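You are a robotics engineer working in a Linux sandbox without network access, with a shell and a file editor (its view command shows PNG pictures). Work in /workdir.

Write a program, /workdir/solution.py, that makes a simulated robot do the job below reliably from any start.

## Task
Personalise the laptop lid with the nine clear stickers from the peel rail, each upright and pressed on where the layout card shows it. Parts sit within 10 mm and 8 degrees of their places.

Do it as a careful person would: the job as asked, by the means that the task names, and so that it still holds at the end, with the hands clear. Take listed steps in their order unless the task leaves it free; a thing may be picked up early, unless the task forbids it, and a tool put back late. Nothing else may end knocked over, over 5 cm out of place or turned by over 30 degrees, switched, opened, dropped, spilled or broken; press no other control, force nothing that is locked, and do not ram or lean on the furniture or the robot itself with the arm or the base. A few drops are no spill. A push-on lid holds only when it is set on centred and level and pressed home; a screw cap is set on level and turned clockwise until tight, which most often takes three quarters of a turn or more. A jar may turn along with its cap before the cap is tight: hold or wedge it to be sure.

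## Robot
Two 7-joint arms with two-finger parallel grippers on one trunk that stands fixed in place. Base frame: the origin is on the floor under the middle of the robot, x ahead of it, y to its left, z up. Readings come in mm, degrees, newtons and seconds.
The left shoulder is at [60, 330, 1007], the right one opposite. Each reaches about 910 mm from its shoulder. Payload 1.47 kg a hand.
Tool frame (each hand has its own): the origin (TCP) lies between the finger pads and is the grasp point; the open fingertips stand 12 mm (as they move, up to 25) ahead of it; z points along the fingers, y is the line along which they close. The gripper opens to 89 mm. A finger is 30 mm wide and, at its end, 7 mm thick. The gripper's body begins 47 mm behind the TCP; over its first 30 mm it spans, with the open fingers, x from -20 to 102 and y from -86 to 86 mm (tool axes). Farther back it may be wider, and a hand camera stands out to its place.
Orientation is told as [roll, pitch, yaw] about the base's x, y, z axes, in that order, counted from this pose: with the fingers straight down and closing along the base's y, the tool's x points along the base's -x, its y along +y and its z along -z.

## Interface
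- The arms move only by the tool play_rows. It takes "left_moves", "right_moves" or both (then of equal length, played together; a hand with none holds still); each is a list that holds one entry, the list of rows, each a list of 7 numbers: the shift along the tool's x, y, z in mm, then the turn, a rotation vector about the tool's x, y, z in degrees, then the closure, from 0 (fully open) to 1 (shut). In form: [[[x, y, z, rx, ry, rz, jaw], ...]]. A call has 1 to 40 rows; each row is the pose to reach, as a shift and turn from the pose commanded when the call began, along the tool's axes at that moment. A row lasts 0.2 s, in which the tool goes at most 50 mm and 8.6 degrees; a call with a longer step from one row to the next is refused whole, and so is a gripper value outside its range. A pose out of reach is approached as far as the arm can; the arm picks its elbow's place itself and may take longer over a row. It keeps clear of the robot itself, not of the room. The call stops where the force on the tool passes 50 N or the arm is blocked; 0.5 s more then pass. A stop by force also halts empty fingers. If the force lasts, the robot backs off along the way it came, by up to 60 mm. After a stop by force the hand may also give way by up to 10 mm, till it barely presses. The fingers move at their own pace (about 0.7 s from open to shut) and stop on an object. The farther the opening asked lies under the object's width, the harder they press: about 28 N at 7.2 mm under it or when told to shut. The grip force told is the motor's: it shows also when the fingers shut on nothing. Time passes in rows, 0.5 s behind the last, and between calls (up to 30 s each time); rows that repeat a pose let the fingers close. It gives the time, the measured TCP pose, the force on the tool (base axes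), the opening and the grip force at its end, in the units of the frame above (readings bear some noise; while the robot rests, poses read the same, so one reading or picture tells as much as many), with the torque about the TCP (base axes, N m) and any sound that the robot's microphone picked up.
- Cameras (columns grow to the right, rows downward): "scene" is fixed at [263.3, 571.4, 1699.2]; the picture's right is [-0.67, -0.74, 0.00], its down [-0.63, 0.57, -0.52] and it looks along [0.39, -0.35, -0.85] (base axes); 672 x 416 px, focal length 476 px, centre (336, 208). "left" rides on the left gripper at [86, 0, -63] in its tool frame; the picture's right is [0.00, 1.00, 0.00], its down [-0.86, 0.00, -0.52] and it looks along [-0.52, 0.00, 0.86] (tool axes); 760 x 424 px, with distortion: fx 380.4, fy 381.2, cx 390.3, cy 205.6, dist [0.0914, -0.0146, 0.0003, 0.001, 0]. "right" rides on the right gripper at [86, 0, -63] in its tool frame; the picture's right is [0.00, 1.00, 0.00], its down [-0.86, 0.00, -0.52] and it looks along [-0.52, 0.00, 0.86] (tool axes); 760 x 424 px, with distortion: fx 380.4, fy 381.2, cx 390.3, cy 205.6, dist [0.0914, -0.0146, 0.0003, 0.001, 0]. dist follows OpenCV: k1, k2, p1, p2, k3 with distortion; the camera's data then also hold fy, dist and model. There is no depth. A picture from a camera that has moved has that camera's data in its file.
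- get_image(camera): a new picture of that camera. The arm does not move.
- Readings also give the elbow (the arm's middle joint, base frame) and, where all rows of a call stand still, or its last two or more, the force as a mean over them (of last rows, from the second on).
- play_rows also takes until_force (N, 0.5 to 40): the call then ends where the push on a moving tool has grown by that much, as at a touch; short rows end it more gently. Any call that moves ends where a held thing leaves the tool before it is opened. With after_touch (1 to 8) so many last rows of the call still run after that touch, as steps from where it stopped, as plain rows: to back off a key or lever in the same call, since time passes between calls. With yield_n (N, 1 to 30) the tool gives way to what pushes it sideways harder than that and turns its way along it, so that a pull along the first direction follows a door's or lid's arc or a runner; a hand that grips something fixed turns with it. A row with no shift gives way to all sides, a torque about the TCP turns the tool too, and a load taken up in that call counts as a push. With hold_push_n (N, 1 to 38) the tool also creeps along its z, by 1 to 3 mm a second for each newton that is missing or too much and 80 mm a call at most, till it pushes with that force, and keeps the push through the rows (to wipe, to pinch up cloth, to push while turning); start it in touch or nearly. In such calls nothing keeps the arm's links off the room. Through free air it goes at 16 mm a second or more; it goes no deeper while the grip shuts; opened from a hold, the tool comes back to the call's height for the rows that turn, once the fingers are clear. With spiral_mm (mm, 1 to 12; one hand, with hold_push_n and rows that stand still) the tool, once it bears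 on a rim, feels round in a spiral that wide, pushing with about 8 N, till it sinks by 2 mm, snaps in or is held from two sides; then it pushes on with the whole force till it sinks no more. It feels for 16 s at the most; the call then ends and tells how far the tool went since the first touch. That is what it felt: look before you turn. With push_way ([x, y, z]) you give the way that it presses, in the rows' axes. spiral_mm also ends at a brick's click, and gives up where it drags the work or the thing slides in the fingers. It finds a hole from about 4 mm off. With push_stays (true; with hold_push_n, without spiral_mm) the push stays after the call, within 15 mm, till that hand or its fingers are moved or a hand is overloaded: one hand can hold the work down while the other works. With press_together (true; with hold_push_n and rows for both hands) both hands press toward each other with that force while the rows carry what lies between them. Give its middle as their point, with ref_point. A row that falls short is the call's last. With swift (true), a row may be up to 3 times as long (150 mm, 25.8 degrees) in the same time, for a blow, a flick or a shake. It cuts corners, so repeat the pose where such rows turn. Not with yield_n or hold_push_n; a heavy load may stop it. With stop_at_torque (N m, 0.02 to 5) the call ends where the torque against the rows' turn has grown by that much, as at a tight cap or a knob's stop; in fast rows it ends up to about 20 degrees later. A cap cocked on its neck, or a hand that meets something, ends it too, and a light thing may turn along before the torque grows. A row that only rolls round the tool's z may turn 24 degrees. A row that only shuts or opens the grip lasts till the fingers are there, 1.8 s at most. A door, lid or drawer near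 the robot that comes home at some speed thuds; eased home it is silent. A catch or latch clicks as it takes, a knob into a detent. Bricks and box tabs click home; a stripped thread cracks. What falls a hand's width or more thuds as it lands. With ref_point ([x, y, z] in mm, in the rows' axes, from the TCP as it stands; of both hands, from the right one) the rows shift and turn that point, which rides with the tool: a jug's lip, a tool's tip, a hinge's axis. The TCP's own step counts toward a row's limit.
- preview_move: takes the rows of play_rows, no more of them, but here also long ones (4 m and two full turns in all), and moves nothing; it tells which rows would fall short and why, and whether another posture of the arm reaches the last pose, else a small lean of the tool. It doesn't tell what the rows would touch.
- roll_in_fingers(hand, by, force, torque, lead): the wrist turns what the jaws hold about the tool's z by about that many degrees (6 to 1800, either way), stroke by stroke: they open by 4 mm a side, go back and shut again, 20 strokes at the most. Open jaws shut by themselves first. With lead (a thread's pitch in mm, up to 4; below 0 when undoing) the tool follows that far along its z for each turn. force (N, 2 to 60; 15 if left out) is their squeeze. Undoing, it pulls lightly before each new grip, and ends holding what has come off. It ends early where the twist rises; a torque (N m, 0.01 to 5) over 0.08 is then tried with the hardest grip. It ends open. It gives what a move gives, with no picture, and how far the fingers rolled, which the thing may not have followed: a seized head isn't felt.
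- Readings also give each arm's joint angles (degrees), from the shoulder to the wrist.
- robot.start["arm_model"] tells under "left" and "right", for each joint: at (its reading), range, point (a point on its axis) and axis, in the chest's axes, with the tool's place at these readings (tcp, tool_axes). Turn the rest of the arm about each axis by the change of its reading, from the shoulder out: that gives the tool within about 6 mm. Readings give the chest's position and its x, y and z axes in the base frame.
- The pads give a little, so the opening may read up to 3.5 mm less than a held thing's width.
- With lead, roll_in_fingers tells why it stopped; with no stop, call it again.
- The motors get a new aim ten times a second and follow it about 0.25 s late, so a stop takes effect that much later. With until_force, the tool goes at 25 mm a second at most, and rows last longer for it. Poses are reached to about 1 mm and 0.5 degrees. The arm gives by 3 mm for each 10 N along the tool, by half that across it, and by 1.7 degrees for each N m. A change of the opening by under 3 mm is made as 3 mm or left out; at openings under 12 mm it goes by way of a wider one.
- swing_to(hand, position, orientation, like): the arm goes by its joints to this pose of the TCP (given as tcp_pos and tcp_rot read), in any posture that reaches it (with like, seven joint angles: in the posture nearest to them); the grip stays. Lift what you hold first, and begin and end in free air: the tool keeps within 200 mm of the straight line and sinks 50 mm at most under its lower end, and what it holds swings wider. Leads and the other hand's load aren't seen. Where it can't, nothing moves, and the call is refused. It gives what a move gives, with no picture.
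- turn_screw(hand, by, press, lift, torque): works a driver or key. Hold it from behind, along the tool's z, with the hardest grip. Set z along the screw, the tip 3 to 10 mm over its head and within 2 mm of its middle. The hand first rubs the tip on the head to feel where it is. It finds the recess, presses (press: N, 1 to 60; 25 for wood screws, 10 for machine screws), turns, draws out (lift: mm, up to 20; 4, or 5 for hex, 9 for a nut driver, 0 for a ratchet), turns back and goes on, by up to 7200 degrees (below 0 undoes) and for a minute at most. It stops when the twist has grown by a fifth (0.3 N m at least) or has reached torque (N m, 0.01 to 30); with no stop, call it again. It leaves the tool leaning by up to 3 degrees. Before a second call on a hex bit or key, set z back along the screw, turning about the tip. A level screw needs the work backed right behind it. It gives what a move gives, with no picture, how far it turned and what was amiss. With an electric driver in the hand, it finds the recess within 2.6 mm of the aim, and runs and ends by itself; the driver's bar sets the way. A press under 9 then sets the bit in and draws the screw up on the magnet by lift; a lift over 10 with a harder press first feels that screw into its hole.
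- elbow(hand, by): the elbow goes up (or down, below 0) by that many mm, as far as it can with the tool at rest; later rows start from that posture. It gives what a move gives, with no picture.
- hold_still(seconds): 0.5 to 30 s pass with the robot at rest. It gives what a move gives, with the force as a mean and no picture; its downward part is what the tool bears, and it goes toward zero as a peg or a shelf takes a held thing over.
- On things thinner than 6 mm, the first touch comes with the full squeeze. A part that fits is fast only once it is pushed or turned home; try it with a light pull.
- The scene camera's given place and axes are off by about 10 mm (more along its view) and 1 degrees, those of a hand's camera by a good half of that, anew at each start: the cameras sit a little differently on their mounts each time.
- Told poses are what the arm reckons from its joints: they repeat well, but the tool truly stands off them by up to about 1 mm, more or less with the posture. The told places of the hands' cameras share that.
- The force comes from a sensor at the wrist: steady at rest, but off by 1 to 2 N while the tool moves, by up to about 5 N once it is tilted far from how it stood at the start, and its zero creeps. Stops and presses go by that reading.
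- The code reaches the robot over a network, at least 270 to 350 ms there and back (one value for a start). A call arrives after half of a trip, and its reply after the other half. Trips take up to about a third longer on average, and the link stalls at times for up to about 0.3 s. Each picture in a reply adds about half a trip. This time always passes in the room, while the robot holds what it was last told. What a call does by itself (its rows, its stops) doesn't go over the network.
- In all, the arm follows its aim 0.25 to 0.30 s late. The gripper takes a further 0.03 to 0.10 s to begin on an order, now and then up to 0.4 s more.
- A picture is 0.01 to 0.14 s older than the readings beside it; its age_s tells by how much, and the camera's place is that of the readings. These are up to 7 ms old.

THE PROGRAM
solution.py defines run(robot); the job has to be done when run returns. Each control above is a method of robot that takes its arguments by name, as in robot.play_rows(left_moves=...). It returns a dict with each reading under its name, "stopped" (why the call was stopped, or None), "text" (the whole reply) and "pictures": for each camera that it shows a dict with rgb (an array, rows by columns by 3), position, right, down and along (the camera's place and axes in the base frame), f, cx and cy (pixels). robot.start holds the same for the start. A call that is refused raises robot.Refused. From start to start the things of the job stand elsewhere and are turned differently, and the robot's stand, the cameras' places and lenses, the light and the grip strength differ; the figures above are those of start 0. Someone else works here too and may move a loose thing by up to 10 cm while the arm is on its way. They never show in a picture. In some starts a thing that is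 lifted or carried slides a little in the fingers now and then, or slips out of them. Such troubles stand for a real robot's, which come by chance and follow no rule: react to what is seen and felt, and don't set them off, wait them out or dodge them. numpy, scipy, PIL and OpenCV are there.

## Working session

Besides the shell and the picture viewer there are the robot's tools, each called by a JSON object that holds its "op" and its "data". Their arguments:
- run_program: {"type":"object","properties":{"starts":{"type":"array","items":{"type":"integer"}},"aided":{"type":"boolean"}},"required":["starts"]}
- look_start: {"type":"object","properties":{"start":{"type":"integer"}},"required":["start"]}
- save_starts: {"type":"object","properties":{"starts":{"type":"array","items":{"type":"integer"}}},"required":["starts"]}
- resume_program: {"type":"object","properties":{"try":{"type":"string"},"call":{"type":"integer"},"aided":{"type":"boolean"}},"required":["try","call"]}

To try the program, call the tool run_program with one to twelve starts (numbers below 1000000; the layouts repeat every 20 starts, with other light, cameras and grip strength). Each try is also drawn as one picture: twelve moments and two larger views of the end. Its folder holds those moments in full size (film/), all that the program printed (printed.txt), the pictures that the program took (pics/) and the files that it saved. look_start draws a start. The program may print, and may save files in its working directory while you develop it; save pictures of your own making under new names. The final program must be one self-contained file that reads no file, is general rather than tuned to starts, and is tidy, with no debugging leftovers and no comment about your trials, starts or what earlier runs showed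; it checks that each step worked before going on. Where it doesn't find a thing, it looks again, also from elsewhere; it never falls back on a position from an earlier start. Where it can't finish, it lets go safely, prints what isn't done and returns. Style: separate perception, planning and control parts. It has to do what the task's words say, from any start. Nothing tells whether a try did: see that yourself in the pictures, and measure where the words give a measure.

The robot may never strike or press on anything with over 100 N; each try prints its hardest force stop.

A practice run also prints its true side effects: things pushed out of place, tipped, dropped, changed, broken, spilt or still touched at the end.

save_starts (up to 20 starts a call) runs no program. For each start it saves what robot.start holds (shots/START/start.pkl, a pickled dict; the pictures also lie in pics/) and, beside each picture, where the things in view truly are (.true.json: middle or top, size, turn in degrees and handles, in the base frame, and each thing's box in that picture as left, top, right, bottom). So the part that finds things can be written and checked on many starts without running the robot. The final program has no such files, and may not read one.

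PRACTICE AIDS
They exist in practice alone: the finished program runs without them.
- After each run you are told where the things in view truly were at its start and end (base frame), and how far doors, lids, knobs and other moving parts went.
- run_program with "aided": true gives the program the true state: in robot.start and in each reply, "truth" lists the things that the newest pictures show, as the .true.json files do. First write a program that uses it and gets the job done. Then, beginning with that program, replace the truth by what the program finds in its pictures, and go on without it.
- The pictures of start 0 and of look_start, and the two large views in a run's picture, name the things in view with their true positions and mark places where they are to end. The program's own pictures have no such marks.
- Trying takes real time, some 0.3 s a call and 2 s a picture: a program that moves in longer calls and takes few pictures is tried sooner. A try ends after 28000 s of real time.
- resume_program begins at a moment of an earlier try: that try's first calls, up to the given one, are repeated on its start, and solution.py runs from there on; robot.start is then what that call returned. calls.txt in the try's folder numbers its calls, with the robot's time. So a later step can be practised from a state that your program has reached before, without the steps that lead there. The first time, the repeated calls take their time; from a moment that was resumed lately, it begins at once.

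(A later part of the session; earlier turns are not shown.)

```bash
cd /workdir/dev; cat src/20_picture.py src/25_features.py src/30_card.py src/35_rail.py
```

```text
# ----------------------------------------------------------------------------
# Perception
# ----------------------------------------------------------------------------

FAINT_MATCH = 0.45      # likeness to a motif that is worth a closer look
GOOD_MATCH = 0.80       # likeness that counts as the motif


@dataclass
class Sheet:
    """A rectangle on a plane that a picture can be resampled onto, `scale` pixels a mm."""
    centre: np.ndarray
    right: np.ndarray
    up: np.ndarray
    width: float
    height: float
    scale: float

    @classmethod
    def level(cls, spot, width, height, scale):
        ahead = heading_vector(spot.heading)
        return cls(spot.position, np.cross(ahead, UP), ahead, width, height, scale)

    @property
    def normal(self):
        return np.cross(self.right, self.up)

    @property
    def shape(self):
        return round(self.height * self.scale), round(self.width * self.scale)

    def points(self, pixels):
        flat = (np.asarray(pixels, float) - (np.array(self.shape[::-1]) - 1) / 2) / self.scale
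        return self.centre + flat[..., :1] * self.right - flat[..., 1:] * self.up

    def grid(self):
        rows, columns = np.indices(self.shape)
        return self.points(np.dstack([columns, rows]))


class Mount:
    """How a hand camera truly sits, against its told place: shift and turn in its own axes."""

    def __init__(self):
        self.error = np.zeros(6)

    def correct(self, position, axes):
        return (position + axes @ self.error[:3],
                axes @ cv2.Rodrigues(np.radians(self.error[3:]))[0])


class Picture:
    def __init__(self, data, mount):
        self.rgb = np.ascontiguousarray(data["rgb"])
        self.mount = mount
        self.slack = np.zeros(3)        # how far the arm stood off its reckoning
        self.told_position = np.array(data["position"], float)
        self.told_axes = Rotation.from_matrix(
            np.column_stack([data["right"], data["down"], data["along"]])).as_matrix()
        self.lens = np.array([[data["f"], 0, data["cx"]], [0, data.get("fy", data["f"]), data["cy"]], [0, 0, 1]])
        self.distortion = np.array(data.get("dist", np.zeros(5)), float)

    @property
    def camera(self):
        return self.mount.correct(self.told_position + self.slack, self.told_axes)

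    def project(self, points):
        """Pixels of points; those far outside the view get pixels outside the picture."""
        position, axes = self.camera
        local = (np.asarray(points, float) - position) @ axes
        depth = np.maximum(local[..., 2], 1e-3)
        x, y = np.clip(local[..., 0] / depth, -1.3, 1.3), np.clip(local[..., 1] / depth, -1.0, 1.0)
        k1, k2, p1, p2, k3 = self.distortion
        r2 = x * x + y * y
        gain = 1 + r2 * (k1 + r2 * (k2 + r2 * k3))
        bent = np.stack([x * gain + 2 * p1 * x * y + p2 * (r2 + 2 * x * x),
                         y * gain + 2 * p2 * x * y + p1 * (r2 + 2 * y * y)], axis=-1)
        return bent * np.diag(self.lens)[:2] + self.lens[:2, 2]

    def rays(self, pixels):
        flat = cv2.undistortPoints(np.asarray(pixels, float).reshape(-1, 1, 2), self.lens, self.distortion)
        return np.c_[flat[:, 0], np.ones(len(flat))] @ self.camera[1].T

    def hits(self, pixels, origin, normal):
        """Where the pixels' rays meet a plane."""
        position, rays = self.camera[0], self.rays(pixels)
        return position + rays * (((origin - position) @ normal) / (rays @ normal))[:, None]

    def middle(self, height):
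        """The point at that height in the middle of what the fingers leave free of the view."""
        return self.hits([self.lens[:2, 2] - [0, 60]], height * UP, UP)[0]

    def resample(self, sheet):
        """The picture as seen on the sheet, and a mask of where it has data."""
        pixels = self.project(sheet.grid()).astype(np.float32)
        image = cv2.remap(self.rgb, pixels, None, cv2.INTER_CUBIC)
        seen = ((pixels > 1) & (pixels < np.array(self.rgb.shape[1::-1]) - 2)).all(axis=-1)
        return image, seen


class Features:
    """Keypoints of an image, for matching it with other views of the same print."""

    def __init__(self, image, mask=None):
        grey = cv2.cvtColor(image, cv2.COLOR_RGB2GRAY)
        grey = (255 * (grey / max(np.percentile(grey, 99), 1)).clip(0, 1) ** 0.7).astype(np.uint8)
        if mask is not None:
            mask = cv2.erode(mask.astype(np.uint8), np.ones((7, 7), np.uint8))
        finder = cv2.SIFT_create(3000, contrastThreshold=0.02, enable_precise_upscale=True)
        keypoints, self.descriptors = finder.detectAndCompute(grey, mask)
        self.pixels = np.array([keypoint.pt for keypoint in keypoints]).reshape(-1, 2)

    def match(self, other, tolerance, perspective=False):
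        """Pairs of pixels, here and in the other image, that agree on one mapping."""
        nothing = np.zeros((0, 2)), np.zeros((0, 2))
        if min(len(self.pixels), len(other.pixels)) < 8:
            return nothing
        nearest = cv2.BFMatcher().knnMatch(self.descriptors, other.descriptors, k=2)
        clear = {tuple(other.pixels[a.trainIdx]): a.queryIdx for a, b in nearest if a.distance < 0.85 * b.distance}
        if len(clear) < 8:
            return nothing
        here, there = self.pixels[list(clear.values())], np.array(list(clear))
        fit = cv2.findHomography if perspective else cv2.estimateAffinePartial2D
        mapping, agree = fit(here, there, method=cv2.RANSAC, ransacReprojThreshold=tolerance, maxIters=10000)
        return nothing if mapping is None else (here[agree.ravel() > 0], there[agree.ravel() > 0])


def common_pixels(pictures, sheet):
    """For each two pictures, the pixels where both show the same points on or near the sheet."""
    features = [Features(*picture.resample(sheet)) for picture in pictures]
    links = []
    for i, j in itertools.combinations(range(len(pictures)), 2):
        here, there = features[i].match(features[j], 0.8 * sheet.scale, perspective=True)
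        if len(here) >= 15:
            some = np.linspace(0, len(here) - 1, min(len(here), 50)).astype(int)
            here, there = here[some], there[some]
            links.append((pictures[i], pictures[i].project(sheet.points(here)),
                          pictures[j], pictures[j].project(sheet.points(there))))
    return links


def disagreement(links, origin, normal):
    """How far apart linked pixels fall on a plane."""
    return np.concatenate([(first.hits(here, origin, normal) - second.hits(there, origin, normal)).ravel()
                           for first, here, second, there in links])


def calibrate(mount, pictures, place, height_known=False):
    """Fit the camera's mount to views of a level print near `place`; gives the print's height."""
    height = place[2]
    for _ in range(1 if height_known else 2):
        links = common_pixels(pictures, Sheet.level(Spot(np.r_[place[:2], height], 0), 210, 180, 1.6))
        if len(links) < 2 * len(pictures) - 3:
            raise Trouble("too few views of the lid's picture match")

        def residuals(values):
            mount.error = values[:6]
            for picture, slack in zip(pictures, values[7:].reshape(-1, 3)):
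                picture.slack = slack
            return np.r_[2 * disagreement(links, values[6] * UP, UP), 20 * height_known * (values[6] - place[2]),
                         values[:3] / 8, values[3:6], 2 * values[7:]]

        fit = least_squares(residuals, np.r_[mount.error, height, np.zeros(3 * len(pictures))],
                            loss="soft_l1", max_nfev=30)
        misfit, height = np.median(np.abs(residuals(fit.x))), fit.x[6]
    if misfit > 1 or np.abs(fit.x[7:]).max() > 3:
        mount.error = np.zeros(6)
        raise Trouble("the views of the lid's picture disagree")
    return height


def disc(radius):
    return cv2.getStructuringElement(cv2.MORPH_ELLIPSE, (2 * round(radius) + 1,) * 2)


def plain_marks(image, scale):
    """Boxes (left, top, right, bottom) of sticker-sized coloured marks that stand alone on a plain ground."""
    smooth = cv2.GaussianBlur(image, (0, 0), 0.7)
    ground = cv2.medianBlur(image, 2 * round(40 * scale) + 1) + np.float32(8)
    ratio = (smooth + np.float32(8)) / ground
    coloured = (np.ptp(ratio, axis=2) > 0.2) & (np.ptp(ground, axis=2) < 0.3 * ground.max(axis=2))
    marked = np.abs(ratio - 1).max(axis=2) > 0.15
    joined = cv2.morphologyEx(coloured.astype(np.uint8), cv2.MORPH_CLOSE, disc(4 * scale))
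    count, labels, stats, _ = cv2.connectedComponentsWithStats(joined)
    boxes = []
    for label in range(1, count):
        size = stats[label, 2:4] / scale
        if not (14 < size.max() < 1.1 * STICKER_LENGTH and size.min() > 3):
            continue
        near = cv2.dilate((labels == label).astype(np.uint8), disc(8 * scale))
        ring = smooth[cv2.dilate(near, disc(4 * scale)) > near] + np.float32(8)
        if (np.abs(ring / np.median(ring, axis=0) - 1).max(axis=1) > 0.15).mean() < 0.2:
            pieces = cv2.connectedComponents((marked & (near > 0)).astype(np.uint8))[1]
            rows, columns = np.nonzero(np.isin(pieces, pieces[(labels == label) & (pieces > 0)]))
            if rows.size:
                boxes.append([columns.min(), rows.min(), columns.max(), rows.max()])
    return np.array(boxes, int).reshape(-1, 4)


def find_card(picture):
    """Rough middle of the layout card: the largest group of marks on a plain ground, or None."""
    boxes = plain_marks(picture.rgb, 0.5)
    if len(boxes) < 5:
        return None
    middles = (boxes[:, :2] + boxes[:, 2:]) / 2
    close = np.linalg.norm(middles[:, None] - middles, axis=2) < 150
    group = middles[close[close.sum(axis=1).argmax()]]
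    if len(group) < 5:
        return None
    middle = (group.min(axis=0) + group.max(axis=0)) / 2
    return picture.hits([middle], (WORK_HEIGHT + 25) * UP, UP)[0]


def chroma(image):
    """Colour without brightness, as a complex number whose angle is the hue."""
    red, green, blue = np.moveaxis(image.astype(np.float32), -1, 0)
    return (red - (green + blue) / 2) + 0.866j * (green - blue)


class Motif:
    """What is printed on one sticker, as the card shows it, and where it belongs on the lid."""
    SCALE = 2.0

    def __init__(self, patch, ground, place):
        self.white, self.place = (ground / ground.mean()).astype(np.float32), place
        colours = chroma(patch / self.white)
        total = (colours * np.abs(colours)).sum()
        self.hue = total / abs(total)
        self.shape = self.ink(colours)

    def __str__(self):
        ahead, left = self.place
        return f"the sticker for {-left:+.0f} mm across and {ahead:+.0f} mm up from the lid's print"

    def ink(self, colours):
        aligned = colours * np.conj(self.hue)
        return np.maximum(aligned.real - 1.5 * np.abs(aligned.imag), 0).astype(np.float32)

    def response(self, image, seen, scale, rows=slice(None)):
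        """Likeness to the motif (or to some rows of it) for each place in a resampled image."""
        shape = cv2.resize(self.shape, None, fx=scale / self.SCALE, fy=scale / self.SCALE, interpolation=cv2.INTER_AREA)
        first, last, _ = rows.indices(len(shape))
        window, shape = slice(first, len(image) - len(shape) + last), shape[first:last]
        ink = self.ink(chroma(image[window] / self.white))
        likeness = cv2.matchTemplate(ink, shape, cv2.TM_CCOEFF_NORMED)
        strength = cv2.matchTemplate(ink, shape / shape.sum(), cv2.TM_CCORR)
        in_view = cv2.matchTemplate(seen[window].astype(np.float32), shape / shape.sum(), cv2.TM_CCORR) > 0.99
        return likeness * np.minimum(strength / 15, 1) * in_view


def peak_of(response):
    """Height and sub-pixel place (from the middle; right, down) of the highest point."""
    row, column = np.unravel_index(response.argmax(), response.shape)
    place = np.array([column, row], float)
    for axis, (line, at) in enumerate(((response[row], column), (response[:, column], row))):
        if 0 < at < len(line) - 1:
            place[axis] += (line[at + 1] - line[at - 1]) / (2 * (2 * line[at] - line[at - 1] - line[at + 1]) + 1e-9)
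    return float(response[row, column]), place - (np.array(response.shape[::-1]) - 1) / 2


def match_motif(picture, motif, spot, reach, turns=(0,), rows=slice(None)):
    """Best likeness to the motif within `reach` of a spot, and the spot where it is found."""
    best = (-1.0, spot)
    for degrees in turns:
        turned = spot.moved(0, 0, degrees)
        sheet = Sheet.level(turned, STICKER_WIDTH + 2 * reach, STICKER_LENGTH + 2 * reach, Motif.SCALE)
        score, (right, down) = peak_of(motif.response(*picture.resample(sheet), Motif.SCALE, rows))
        if score > best[0]:
            best = score, turned.moved(-down / Motif.SCALE, -right / Motif.SCALE)
    return best


def upright_sheet(centre, normal, width, height, scale):
    """A sheet on a standing plane whose normal points to the viewer."""
    right = np.cross(UP, normal) / np.linalg.norm(np.cross(UP, normal))
    return Sheet(centre, right, np.cross(normal, right), width, height, scale)


def fit_card(pictures, rough_middle):
    """The card's plane, from views of it."""
    centre, normal = rough_middle, CARD_FACING
    for _ in range(2):
        sheet = upright_sheet(centre, normal, 260, 170, 2.0)
        links = common_pixels(pictures, sheet)
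        if not links:
            raise Trouble("the views of the layout card do not match")

        def plane(values):
            tilted = normal + values[1] * sheet.right + values[2] * sheet.up
            return centre + values[0] * normal, tilted / np.linalg.norm(tilted)

        fit = least_squares(lambda values: disagreement(links, *plane(values)), np.zeros(3), loss="soft_l1")
        origin, normal = plane(fit.x)
        centre = links[0][0].hits(links[0][1], origin, normal).mean(axis=0)
    if np.percentile(np.abs(fit.fun), 75) > 3:
        raise Trouble("the views of the layout card disagree")
    return upright_sheet(centre, normal, 260, 170, 2.0)


def find_print(card_picture, card, picture):
    """Rough middle of the print that is already on the lid and that the card shows too, or None."""
    sheet = Sheet.level(Spot(picture.middle(WORK_HEIGHT), 0), 800, 700, 1.0)
    image, seen = picture.resample(sheet)
    off_card = (sheet.grid() - card.centre)[..., 0] < -80
    _, there = Features(*card_picture.resample(card)).match(Features(image, seen & off_card), 4)
    if len(there) < 10 or np.ptp(there, axis=0).min() < 40:
        return None
    return sheet.points((there.min(axis=0) + there.max(axis=0)) / 2)


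def similarity(source, target):
    """Least-squares turn and scale (as a complex factor) and the two means, for pixel pairs."""
    source, target = source @ [1, 1j], target @ [1, 1j]
    a, b = source - source.mean(), target - target.mean()
    return (b * a.conj()).sum() / (a * a.conj()).sum().real, source.mean(), target.mean()


class Lid:
    """The laptop lid, known by the print on it; `spot` is the print's middle, headed as on the card."""

    def __init__(self, top_view, middle, card_picture, card):
        sheet = Sheet.level(Spot(middle, 0), 240, 240, 1.4)
        on_card, on_lid = Features(*card_picture.resample(card)).match(Features(*top_view.resample(sheet)), 2)
        if len(on_card) < 20:
            raise Trouble("the card's picture does not match the lid")
        factor, card_mean, lid_mean = similarity(on_card, on_lid)
        self.spot = Spot(sheet.points([lid_mean.real, lid_mean.imag]), -np.degrees(np.angle(factor)))
        shrink = sheet.scale / (abs(factor) * card.scale)
        self.on_card = Sheet(card.points([card_mean.real, card_mean.imag]), shrink * card.right, shrink * card.up,
                             460, 360, Motif.SCALE)
        self.sheet = Sheet.level(self.spot, 180, 140, 1.6)
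        self.features = Features(*top_view.resample(self.sheet))

    def locate(self, picture, reach):
        """Where a picture shows the lid's spot, within about `reach` of the last one; or None."""
        sheet = Sheet.level(self.spot, self.sheet.width + 2 * reach, self.sheet.height + 2 * reach, self.sheet.scale)
        known, found = self.features.match(Features(*picture.resample(sheet)), 2.5)
        if len(known) < 15:
            return None
        factor, known_mean, found_mean = similarity(known, found)
        if abs(abs(factor) - 1) > 0.04:
            return None
        middle = found_mean + factor / abs(factor) * ((np.array(self.sheet.shape[::-1]) - 1) / 2 @ [1, 1j] - known_mean)
        return Spot(sheet.points([middle.real, middle.imag]), wrapped(self.spot.heading - np.degrees(np.angle(factor))))

    def is_under(self, points):
        """Whether points lie over the lid, taken with a margin."""
        local = (points - self.spot.position) @ turn("z", self.spot.heading)
        return (np.abs(local[..., :2]) < [140, 180]).all(axis=-1)

    def place_of(self, motif):
        return self.spot.moved(*motif.place)


def read_layout(card_picture, lid):
    """The motifs that the card shows around the lid's print: the marks that share one ground."""
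    image, seen = card_picture.resample(lid.on_card)
    seen[[0, -1]] = seen[:, [0, -1]] = False
    middles = [np.array([left + right, top + bottom]) / 2
               for left, top, right, bottom in plain_marks(image, Motif.SCALE)
               if seen[top:bottom + 1, left:right + 1].all()]
    if len(middles) < STICKER_COUNT:
        raise Trouble(f"only {len(middles)} stickers were read off the card")
    size = round(STICKER_WIDTH * Motif.SCALE), round(STICKER_LENGTH * Motif.SCALE)
    patches = [cv2.getRectSubPix(image, size, tuple(middle)) for middle in middles]
    grounds = np.array([np.median(np.concatenate([patch[:6], patch[-6:]]), axis=(0, 1)) for patch in patches])
    oddness = np.abs(grounds / np.median(grounds, axis=0) - 1).max(axis=1)
    chosen = np.argsort(oddness)[:STICKER_COUNT]
    if oddness[chosen].max() > 0.25:
        raise Trouble("not all the marks that were read lie on the card")
    places = ((np.array(lid.on_card.shape) - 1) / 2 - np.array(middles)[:, ::-1]) / Motif.SCALE
    return [Motif(patches[index], grounds[index], places[index]) for index in chosen]


def lies_in_place(picture, motif, place):
    score, seen = match_motif(picture, motif, place, 15, range(-12, 13, 3))
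    return score > GOOD_MATCH and seen.is_near(place, *PLACE_TOLERANCE)


def lid_kept_still(before, after, place):
    """Whether two pictures show the same colour edges (of prints, of the lid's rim) around a sticker's place."""
    sheet = Sheet.level(place, 190, 190, 1.0)
    usable = np.linalg.norm(sheet.grid() - place.position, axis=2) > 0.6 * STICKER_LENGTH
    edges = []
    for picture in (before, after):
        image, seen = picture.resample(sheet)
        light = image.mean(axis=2)
        bright = seen & (light > 0.4 * np.median(light[seen]))       # leaves out the black fingers
        usable &= cv2.erode(bright.astype(np.uint8), disc(5)) > 0
        edges.append(np.array(np.gradient(gaussian_filter(chroma(image) / (light + 20), 2.0))))
    first, second = (edge[:, usable].ravel() for edge in edges)
    return np.vdot(first, second).real > 0.35 * np.linalg.norm(first) * np.linalg.norm(second)


def find_row(picture, motifs, lid):
    """Rough spots of the motifs on the rail: in the straight row along which they match best."""
    best_total, best = -1.0, {}
    for heading in range(-50, 51, 5):
        sheet = Sheet.level(Spot(picture.middle(WORK_HEIGHT), heading), 800, 600, 0.8)
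        image, seen = picture.resample(sheet)
        seen &= ~lid.is_under(sheet.grid())
        responses = np.array([motif.response(image, seen, sheet.scale) for motif in motifs])
        totals = maximum_filter1d(responses.max(axis=2), 17, axis=1).sum(axis=0)
        if totals.max() > best_total:
            best_total, best = totals.max(), {}
            row = int(np.flatnonzero(totals == best_total).mean())
            responses[:, np.abs(np.arange(responses.shape[1]) - row) > 9] = 0
            for motif, response in zip(motifs, responses):
                score, offset = peak_of(response)
                if score > FAINT_MATCH:
                    best[motif] = Spot(sheet.points(offset + (np.array(sheet.shape[::-1]) - 1) / 2), heading)
    return best


def identify(pictures, motifs, line):
    """Spots of the motifs in close views of the row through `line`, each on a sticker of its own."""
    sheet = Sheet.level(line, 900, STICKER_LENGTH + 70, 1.5)
    views = [picture.resample(sheet) for picture in pictures]
    responses = np.array([np.max([motif.response(*view, sheet.scale) for view in views], axis=0) for motif in motifs])
    profiles = responses.max(axis=1)
    best, span = profiles.max(axis=0), round(STICKER_WIDTH * sheet.scale)
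    columns = np.flatnonzero((best == maximum_filter1d(best, 2 * span - 1)) & (best > GOOD_MATCH))
    scores = maximum_filter1d(profiles, span // 2, axis=1)[:, columns]
    spots = {}
    for index, slot in zip(*linear_sum_assignment(scores, maximize=True)):
        if scores[index, slot] > GOOD_MATCH:
            near = np.abs(np.arange(len(best)) - columns[slot]) < span / 2
            right, down = peak_of(responses[index] * near)[1] / sheet.scale
            spots[motifs[index]] = line.moved(-down, -right)
    return spots


def row_level(pictures, motifs, line):
    """The stickers' height, from the parallax between the views."""
    sightings = [(picture, identify([picture], motifs, line)) for picture in pictures]
    links = [(first, [first.project(here[motif].position)], second, [second.project(there[motif].position)])
             for (first, here), (second, there) in itertools.combinations(sightings, 2)
             for motif in here if motif in there]
    if not links:
        raise Trouble("no sticker on the rail was recognised in two views")
    fit = least_squares(lambda height: disagreement(links, height * UP, UP), line.position[2:], loss="cauchy")
    if np.median(np.abs(fit.fun)) > 2:
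        raise Trouble("the views of the rail disagree")
    return fit.x[0]


def row_turn(pictures, spots):
    """The turn from their spots' heading at which the motifs match best together."""
    turns = np.arange(-9, 10, 1.5)
    scores = [sum(max(match_motif(picture, motif, spot, 4, [degrees])[0] for picture in pictures)
                  for motif, spot in spots.items()) for degrees in turns]
    return 1.5 * peak_of(np.array([scores]))[1][0]


def measure_row(pictures, motifs, line):
    """Spots of those stickers that close views show in the row through `line`."""
    for _ in range(2):
        line = Spot(np.r_[line.position[:2], row_level(pictures, motifs, line)], line.heading)
        spots = identify(pictures, motifs, line)
        if not spots:
            raise Trouble("no sticker on the rail was recognised")
        line = Spot(np.mean([spot.position for spot in spots.values()], axis=0),
                    line.heading + row_turn(pictures, spots))
    return {motif: Spot(spot.position, line.heading) for motif, spot in spots.items()}
```

```bash
cd /workdir/dev; cat exp2.py; echo ------; cat v.py; echo -----; cat ag.py; echo ----; cat spy.py e25.py; echo ----; cat sum.sh; cat t19.py; ls ../runs | tail -30
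```

```text
import json, zlib
np.set_printoptions(precision=0,suppress=True,linewidth=200)
class X:
    def __init__(s,robot):
        s.J=J=Job(robot); s.L,s.R=J.left,J.right; s.rd=s.L.readings; s.T={}
        r=s.tr('sticker peel rail')
        s.rail=Spot(np.array(r['centre'])*[1,1,0]+810*UP,r['yaw']+90); s.lap=np.array(s.tr('laptop')['centre'],float)
        s.keys=[k for k in s.T if k.startswith('clear') and s.T[k]['centre'][2]>800]
        s.rng=np.random.default_rng(zlib.crc32(robot.start['pictures']['scene']['rgb'].tobytes()))
        s.R.travel([RIGHT_ARM_REST])
    def tr(s,k):
        s.T.update({t['name']:t for t in s.rd['truth']}); return s.T[k]
    def pick(s,i,depth,dip):
        L=s.L; s.k=s.keys[i]; sp=Spot(np.array(s.tr(s.k)['centre'],float),s.rail.heading); s.dip=dip
        s.log=[]; s.stops=[]
        s.place=Spot(np.array([s.lap[0]+((-15,-78)[i//4] if i<8 else -78),s.lap[1]+((-125,-80,82,127)[i%4] if i<8 else 0),777.4]),0)
        for spin in (90,-90):
            way=Peel(sp.moved(depth-GRIP_DEPTH,0),30,spin); lay=LayDown(s.place,Fetch('left',30,spin),dip,s.place)
            if L.kinematics.posture(way.key_poses) is not None and L.kinematics.posture(lay.key_poses[1:]) is not None: break
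        else: return None
        L.set_opening(38); L.travel(way.key_poses); L.move([way.ready]+way.approach); L.set_opening(0); L.move(way.lift)
        if not L.holds_film(): return None
        L.travel([lay.hover.shifted(30*UP)]+lay.key_poses[1:]); L.move([lay.hover])
        return lay
    def st(s,tag=''):
        t=s.tr(s.k); o=s.place.offset_of(Spot(np.array(t['centre'],float),t['yaw']+90)); L=s.L; tip=L.pose.position+FINGERTIP*L.pose.axes[:,2]; f=s.rd['left_wrist_force']
        top=t['foot_top_z'][1]-778; c=np.sqrt(max(TAB**2-max(top,0)**2,0))
        s.log.append(dict(tag=tag,e=round(o[0]+(c-TAB)/2,1),l=round(o[1],1),a=round(o[2]),tilt=t['tilt'],top=top,x=round(tip[0]-fold_of(s.place).position[0],1),z=round(tip[2]-777.4,1),F=f,w=s.rd['left_width'],stop=(s.rd['stopped'] or '')[28:70],lap=round(float(np.linalg.norm(np.array(s.tr('laptop')['centre'])-s.lap)),1)))
def run(robot):
    x=X(robot); L=x.L
    names=list(VARIANTS); k0=int(x.rng.integers(1000))
    for i in range(len(x.keys)):
      name=names[(k0+i)%len(names)]; depth=float(x.rng.choice(DEPTHS)); dip=int(x.rng.choice(DIPS))
      try:
        lay=x.pick(i,depth,dip)
        if lay is None: print('## skip'); continue
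        ok=x.J.touch_down(lay); x.st('tack')
        VARIANTS[name](L,lay,x.st)
        L.follow([L.pose.shifted(24*UP-5*lay.ahead)],step=8); L.set_opening(0); x.st('end')
        print('@@',json.dumps(dict(v=name,depth=depth,dip=dip,ok=bool(ok),held=bool(L.holds_film()),log=x.log),default=float),flush=True)
        if L.holds_film(): print('## HELD'); break
        L.move([lay.hover.shifted(30*UP)])
      except Exception as e: print('##',repr(e)); break
    print('\n'*3000)
def wipe(L,way,st,F,back=26):
    for _ in range(3):
        L.press(F,[way.down.shifted(-back*way.ahead+(L.pose.position-way.down.position)[2]*UP)],step=3); st('wipe')
        if np.linalg.norm((L.pose.position-way.down.position+back*way.ahead)[:2])<4: break
def mkv(F0,shift,opening,F1,F2):
    def v(L,way,st):
        if F0: L.press(F0,[L.pose.shifted(shift*way.ahead)]*5,opening=opening)
        else: L.follow([L.pose.shifted(shift*way.ahead)]*3,opening=opening)
        st('open')
        if F1: L.press(F1); st('pin')
        wipe(L,way,st,F2)
    return v

def mkw(F0,shift,opening,F1,rise,back):
    def v(L,way,st):
        L.press(F0,[L.pose.shifted(shift*way.ahead)]*5,opening=opening); st('open')
        if F1: L.press(F1); st('pin')
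        p=L.pose
        L.follow([p.shifted(rise*UP)]*2+[p.shifted(rise*UP-back*way.ahead)],step=3); st('back')
    return v
------
DEPTHS=(11,12,13.5,15.5); DIPS=(92,95,100,105)
VARIANTS={str(a):mkw(*a) for a in ((4,0,16,0,7,28),(4,0,16,12,13,30),(4,0,24,0,7,30),(8,-2,16,0,10,28))}
-----
import sys,json,glob,collections,numpy as np
full='-v' in sys.argv
R=collections.defaultdict(list)
for pat in sys.argv[1:]:
  if pat=='-v': continue
  for f in sorted(glob.glob(f'/workdir/runs/{pat}_*/printed.txt')):
    for l in open(f):
        if l.startswith('@@'): d=json.loads(l[2:]); d['run']=f.split('/')[-2]; R[d['v']].append(d)
        elif l.startswith('##') and 'skip' not in l: print(f.split('/')[-2],l.strip()[:150])
for v,ds in R.items():
    E=np.array([[d['log'][-1][k]-d['log'][0][k] for k in 'ela'] for d in ds])
    print('==',v,'n',len(ds),'move mean',E.mean(0).round(1),'sd',E.std(0).round(1),'max',np.abs(E).max(0),'stops50',sum(any('force' in s['stop'] or 'limit' in s['stop'] for s in d['log']) for d in ds))
    for d,e in sorted(zip(ds,E),key=lambda q:(q[0]['depth'],q[0]['dip'])):
        if full or np.abs(e).max()>4.5 or d['held'] or d['log'][-1]['top']>1 or d['log'][-1]['lap']>1.5 or any('force' in s['stop'] for s in d['log']):
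            print(f" {d['depth']:.0f},{d['dip']}",'|'.join(f"{s['tag'][0]} e{s['e']:.0f} T{s['top']:.0f} {s['x']:.0f},{s['z']:.1f}"+(f" F{s['F'][0]:.0f},{s['F'][2]:.0f}" if s['tag']!='end' else f" l{s['l']:.0f} a{s['a']}")+('!'+('50' if 'force' in s['stop'] else 'L' if 'left the' in s['stop'] else s['stop']) if s['stop'] else '')+(f" lap{s['lap']}" if s['lap']>1.5 else '') for s in d['log']),'HELD' if d['held'] else '')
----


# ---- development logging (not part of the final program)
import functools, time as _time, traceback, pickle as _pickle
_TARGET={'fir':(-135.4,31.4),'sun':(115.9,70.2),'mountain':(115.9,7),'letter r':(-126.8,-79),'letter i':(-84.5,-79),'letter d':(-42,-79),'letter e':(1,-79),'letter o':(84.3,-79),'letter n':(127.5,-79)}
_T={}; _N=[0]; _JOB=[None]
np.set_printoptions(precision=1,suppress=True,linewidth=200)
def _name(m): return min(_TARGET,key=lambda k:np.hypot(_TARGET[k][0]+22+m.place[1],_TARGET[k][1]-20.5-m.place[0]))
def _state(k):
    t=_T.get(f'clear {k} sticker'); lap=_T.get('laptop')
    if not t or not lap: return ''
    goal=Spot(np.array(lap['centre'],float),lap['yaw']-90).moved(_TARGET[k][1],-_TARGET[k][0])
    return f"[{k}: off {goal.offset_of(Spot(np.array(t['centre'],float),t['yaw']+90))} tilt {t['tilt']} z {t['foot_top_z']}]"
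class _Spy:
    def __init__(self,robot): self._r=robot; self.start=robot.start; self.Refused=robot.Refused; self._take(robot.start)
    def _take(self,r): _T.update({t['name']:t for t in r.get('truth',[])})
    def __getattr__(self,n):
        def call(**k):
            _N[0]+=1
            try: r=getattr(self._r,n)(**k)
            except self.Refused as e: _N[0]-=1; print('##   REFUSED call',_N[0],n,k.get('hand'),np.round(k.get('like',0)),str(e)[:150]); raise
            self._take(r)
            if r.get('stopped'): print('##   STOP call',_N[0],n,r['stopped'],[x for x in k if 'moves' not in x],r['text'][:200].replace('\n',' '))
            return r
        return call
def _wrap(cls,n):
    f=getattr(cls,n)
    def g(self,*a,**k):
        _JOB[0]=self
        for x in a:
            if isinstance(x,Motif): self._m=_name(x)
            if isinstance(x,Fetch): print('##  ',x)
        try: return f(self,*a,**k)
        except Trouble as e: print('##   TROUBLE in',n,e); raise
        finally:
            rd=self.left.readings
            print('##',n,'call',_N[0],'t',rd['clock'],'w',rd['left_width'],rd['right_width'],_state(self._m) if hasattr(self,'_m') else '',flush=True)
            if n=='read_card' and self.lid is not None:
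                print('##   lid',self.lid.spot.position,round(self.lid.spot.heading,1),'mount',self.left.mount.error,len(self.motifs))
                try: _pickle.dump((self.left.mount.error,self.lid.spot.position,self.lid.spot.heading,[vars(m) for m in self.motifs]),open('state.pkl','wb'))
                except Exception as e: print(e)
            if n=='survey_rail':
                for m,s in self.on_rail.items():
                    t=_T.get(f'clear {_name(m)} sticker')
                    print('##   ',_name(m),s.position,round(s.heading,1),Spot(np.array(t['centre'],float),t['yaw']+90).offset_of(s) if t else '')
    setattr(cls,n,g)
for _n in ('read_card','survey_rail','peel','hand_over','lay','release','rub_down','put_back','search_lid'):
    if hasattr(Job,_n): _wrap(Job,_n)
_mm=match_motif
import sys as _sys
def match_motif(picture,motif,spot,*a):
    r=_mm(picture,motif,spot,*a); who=_sys._getframe(1).f_code.co_name
    if who in('peel','lay','lies_in_place'): print('##   see',who,_name(motif),round(r[0],2),spot.offset_of(r[1]))
    return r
_loc=Lid.locate
def _locate(self,p,reach):
    r=_loc(self,p,reach)
    if r is None or not r.is_near(self.spot,1.5,.7): print('##   lid',_sys._getframe(2).f_code.co_name,_sys._getframe(2).f_lineno,None if r is None else self.spot.offset_of(r))
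    return r
Lid.locate=_locate
_ks=lid_kept_still
def lid_kept_still(*a):
    r=_ks(*a)
    if not r: print('##   lid moved at touch-down')
    return r
_fl=Job.feel_lid
def _feel(self,p):
    r=_fl(self,p); print('##   felt',p,r); return r
Job.feel_lid=_feel
_run=run
def run(robot):
    try: _run(_Spy(robot))
    except Exception: print('## CRASH',traceback.format_exc())
    for k in _TARGET: print('## END',_state(k))
    print('\n'*3000)

_td=Job.touch_down
def _touch(self,way):
    r=_td(self,way)
    if not r: print('##   TROUBLE touch_down rejected',self.left.pose.position-way.down.position,self.left.reading('wrist_force'))
    else: print('##   down',self.left.pose.position-way.down.position,self.left.reading('wrist_force'),'dip',round(float(np.degrees(np.arctan2(-way.down.axes[2,2],way.down.axes[:,2]@way.ahead)))),_state(self._m))
    return r
Job.touch_down=_touch
----
#!/bin/bash
# compact summary of runs
for r in "$@"; do echo "== $r"; grep -E 'STOP|TROUBLE|CRASH|Setback|one:|Cannot|##   lid [a-z]|Error|  File' $r/printed.txt | grep -v ' None$' | cut -c1-170
grep '##   see' $r/printed.txt | python3 -c "
import sys,re,collections
d=collections.defaultdict(list)
for l in sys.stdin:
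    m=re.match(r'##   see (\w+) (.*?) (-?[\d.]+) \[(.*)\]',l); v=[float(x) for x in m[4].split()]
    d[m[1]].append(f'{m[2][-3:].strip()[-3:] if not m[2].startswith(\"letter\") else m[2][-1]}:{float(m[3]):.2f}({v[0]:.0f},{v[1]:.0f},{v[2]:.0f})')
for k in ('lay',): print(k,*d[k])
"
grep '## END' $r/printed.txt | sed -E 's/## END \[(letter )?//; s/: off//; s/tilt 0 z \[77[678].0, 77[89].0\]\]//' | tr -s ' ' | tr '\n' ' '; echo; done
from rp import *
P,_,_=pics('055_start319'); mount=P[0].mount; out=[]
for o in (0,10):
    overview,s1,s2,front=P[o:o+4]; views=P[o+4:o+10]
    if o==0: mount.error=np.zeros(6)
    rc=find_card(overview); card=fit_card([s1,s2],rc); middle=overview.hits([overview.project(rc)],card.centre,card.normal)[0]
    rp_=find_print(front,card,overview); h=calibrate(mount,views,rp_); on=np.r_[rp_[:2],777.7]; calibrate(mount,views,on,True)
    lid=Lid(views[3],on,front,fit_card([s1,s2,front],middle)); im,seen=front.resample(lid.on_card); B=plain_marks(im,2.0); print(len(B),rc,middle)
    im=im.copy()
    for b in B: cv2.rectangle(im,tuple(b[:2].tolist()),tuple(b[2:].tolist()),(0,255,0),1)
    out.append(np.hstack([cv2.resize(front.rgb,(646,360)),cv2.resize(im,(460,360))]))
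cv2.imwrite('/tmp/c.png',np.vstack(out)[:,:,::-1])
050_start1000
050_start1005
050_start1012
050_start1020
050_start1025
050_start1032
051_start313
052_start313
053_start313
054_start1040
054_start1045
054_start1052
054_start1060
054_start1065
055_start307
055_start310
055_start312
055_start313
055_start315
055_start317
055_start319
055_start329
056_start312
056_start317
056_start319
056_start321
056_start322
056_start323
056_start326
056_start329
```

```bash
cd /workdir/runs/056_start329; ls; grep -n '' printed.txt | grep -v '^[0-9]*:$' | sed -n 14,62p | cut -c1-330; sed -n 84,94p calls.txt | cut -c1-600
```

```text
calls.txt
film
film.png
pics
printed.txt
solution.py
state.pkl
14:##   see peel letter r 0.98 [-0.5  0.2  0. ]
15:## peel call 42 t 91.4 w 0.5 88.8 [letter r: off [141.4 299.2 169. ] tilt 31 z [907.0, 934.0]]
16:##   Fetch(side='left', dip=30, spin=90)
17:##   lid hover_over 1113 None
18:##   down [ 1.   0.4 -0. ] [-5.1, 2.9, 12.4] dip 95 [letter r: off [6.2 1.5 0. ] tilt 0 z [777.0, 795.0]]
19:##   see lay letter r 0.93 [-1.6  0.2  6. ]
20:## lay call 51 t 108.8 w 0.5 88.8 [letter r: off [6.2 1.5 0. ] tilt 0 z [777.0, 795.0]]
21:## release call 56 t 121.0 w 0.0 88.8 [letter r: off [-1.8  1.6  0. ] tilt 0 z [777.0, 778.0]]
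22:## rub_down call 63 t 141.6 w 0.0 88.8 [letter r: off [-1.8  1.6  0. ] tilt 0 z [777.0, 778.0]]
23:##   see lies_in_place letter r 0.99 [-2.   1.1  0. ]
24:##   see peel letter i 0.99 [ 0.2 -0.2  0. ]
25:## peel call 74 t 161.2 w 88.8 0.5 [letter i: off [187.7 587.7 169. ] tilt 31 z [907.0, 934.0]]
26:## hand_over call 82 t 185.9 w 0.5 37.9 [letter i: off [249.7 185.6   0. ] tilt 90 z [1001.0, 1043.0]]
27:##   Fetch(side='right', dip=30, spin=90)
28:##   REFUSED call 83 swing_to left [ 10.   3.  -4. 115.  -0.  56.  98.] it found no way there; nothing moved
29:##   STOP call 90 play_rows stopped in row 11 (left hand): the force on the tool passed its limit at 118 N (the readings are from after the stop); the commanded pose is now the measured one ['until_force'] clock: 205.0 left_tcp_pos: [689.9, 224.1, 854.0] left_tcp_rot: [-2.3, 9.7, -90.2] left_wrist_force: [1.0, -3.7, 12.1] lef
30:##   TROUBLE touch_down rejected [21.5 34.4 48.8] [1.0, -3.7, 12.1]
31:##   STOP call 91 play_rows stopped in row 2 (left hand): the held thing left the tool; the commanded pose is now the measured one [] clock: 206.8 left_tcp_pos: [695.0, 193.6, 885.4] left_tcp_rot: [-6.1, -0.2, -88.3] left_wrist_force: [0.0, -0.2, 0.3] left_wrist_torque: [0.03, 0.0, -0.01] left_width: 0.0 left_gripper_force: 1
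32:##   lid hover_over 1108 None
33:##   lid <genexpr> 1003 None
34:##   lid <genexpr> 1003 None
35:##   lid <genexpr> 1003 None
36:##   TROUBLE in search_lid the lid was not found again
37:## search_lid call 100 t 222.5 w 0.0 37.9 [letter i: off [ 244.9 -446.5 -128. ] tilt 1 z [740.0, 741.0]]
38:##   TROUBLE in lay the lid was not found again
39:## lay call 100 t 222.5 w 0.0 37.9 [letter i: off [ 244.9 -446.5 -128. ] tilt 1 z [740.0, 741.0]]
40:Setback with the sticker for -68 mm across and -95 mm up from the lid's print: the lid was not found again.
41:## survey_rail call 133 t 306.9 w 88.3 37.9 [letter i: off [ 244.4 -445.7 -128. ] tilt 1 z [740.0, 741.0]]
42:##    letter d [ 560.5 -105.9  809.8] -9.8 [-0.7  1.   0.2]
43:##    letter e [ 535.5 -253.9  809.8] -9.8 [0.3 1.1 0.2]
44:##    mountain [ 518.7 -352.   809.8] -9.8 [0.5 1.1 0.2]
45:##    fir [ 543.7 -204.5  809.8] -9.8 [-0.4  0.4  0.2]
46:##    sun [569.2 -57.2 809.8] -9.8 [ 0.2 -0.1  0.2]
47:##    letter n [577.6  -7.6 809.8] -9.8 [-0.4  0.3  0.2]
48:##    letter o [ 527.2 -302.9  809.8] -9.8 [-0.   1.1  0.2]
49:##   see peel letter d 0.98 [ 0.1 -0.2  0. ]
50:## peel call 140 t 324.5 w 0.5 37.9 [letter d: off [ -49.4 -428.2  -67. ] tilt 31 z [906.0, 933.0]]
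51:##   Fetch(side='left', dip=30, spin=90)
52:##   lid hover_over 1108 None
53:##   lid <genexpr> 1003 None
54:##   lid <genexpr> 1003 None
55:##   lid <genexpr> 1003 None
56:##   TROUBLE in search_lid the lid was not found again
57:## search_lid call 148 t 340.6 w 0.5 37.9 [letter d: off [ 223.8 -252.   -57. ] tilt 79 z [923.0, 975.0]]
58:##   TROUBLE in lay the lid was not found again
59:## lay call 148 t 340.6 w 0.5 37.9 [letter d: off [ 223.8 -252.   -57. ] tilt 79 z [923.0, 975.0]]
60:Setback with the sticker for -26 mm across and -95 mm up from the lid's print: the lid was not found again.
61:## put_back call 152 t 353.0 w 37.9 37.9 [letter d: off [ -63.1 -394.2  -68. ] tilt 31 z [882.0, 909.0]]
62:## survey_rail call 185 t 424.8 w 88.8 37.9 [letter d: off [-332.8 -469.2  139. ] tilt 0 z [0.0, 1.0]]
84 192.4 s swing_to
85 195.7 s swing_to
86 196.1 s get_image
87 199.0 s play_rows
88 199.3 s get_image
89 201.1 s play_rows
90 205.0 s play_rows
91 206.8 s play_rows
92 208.0 s play_rows
93 210.4 s swing_to
94 210.7 s get_image
```

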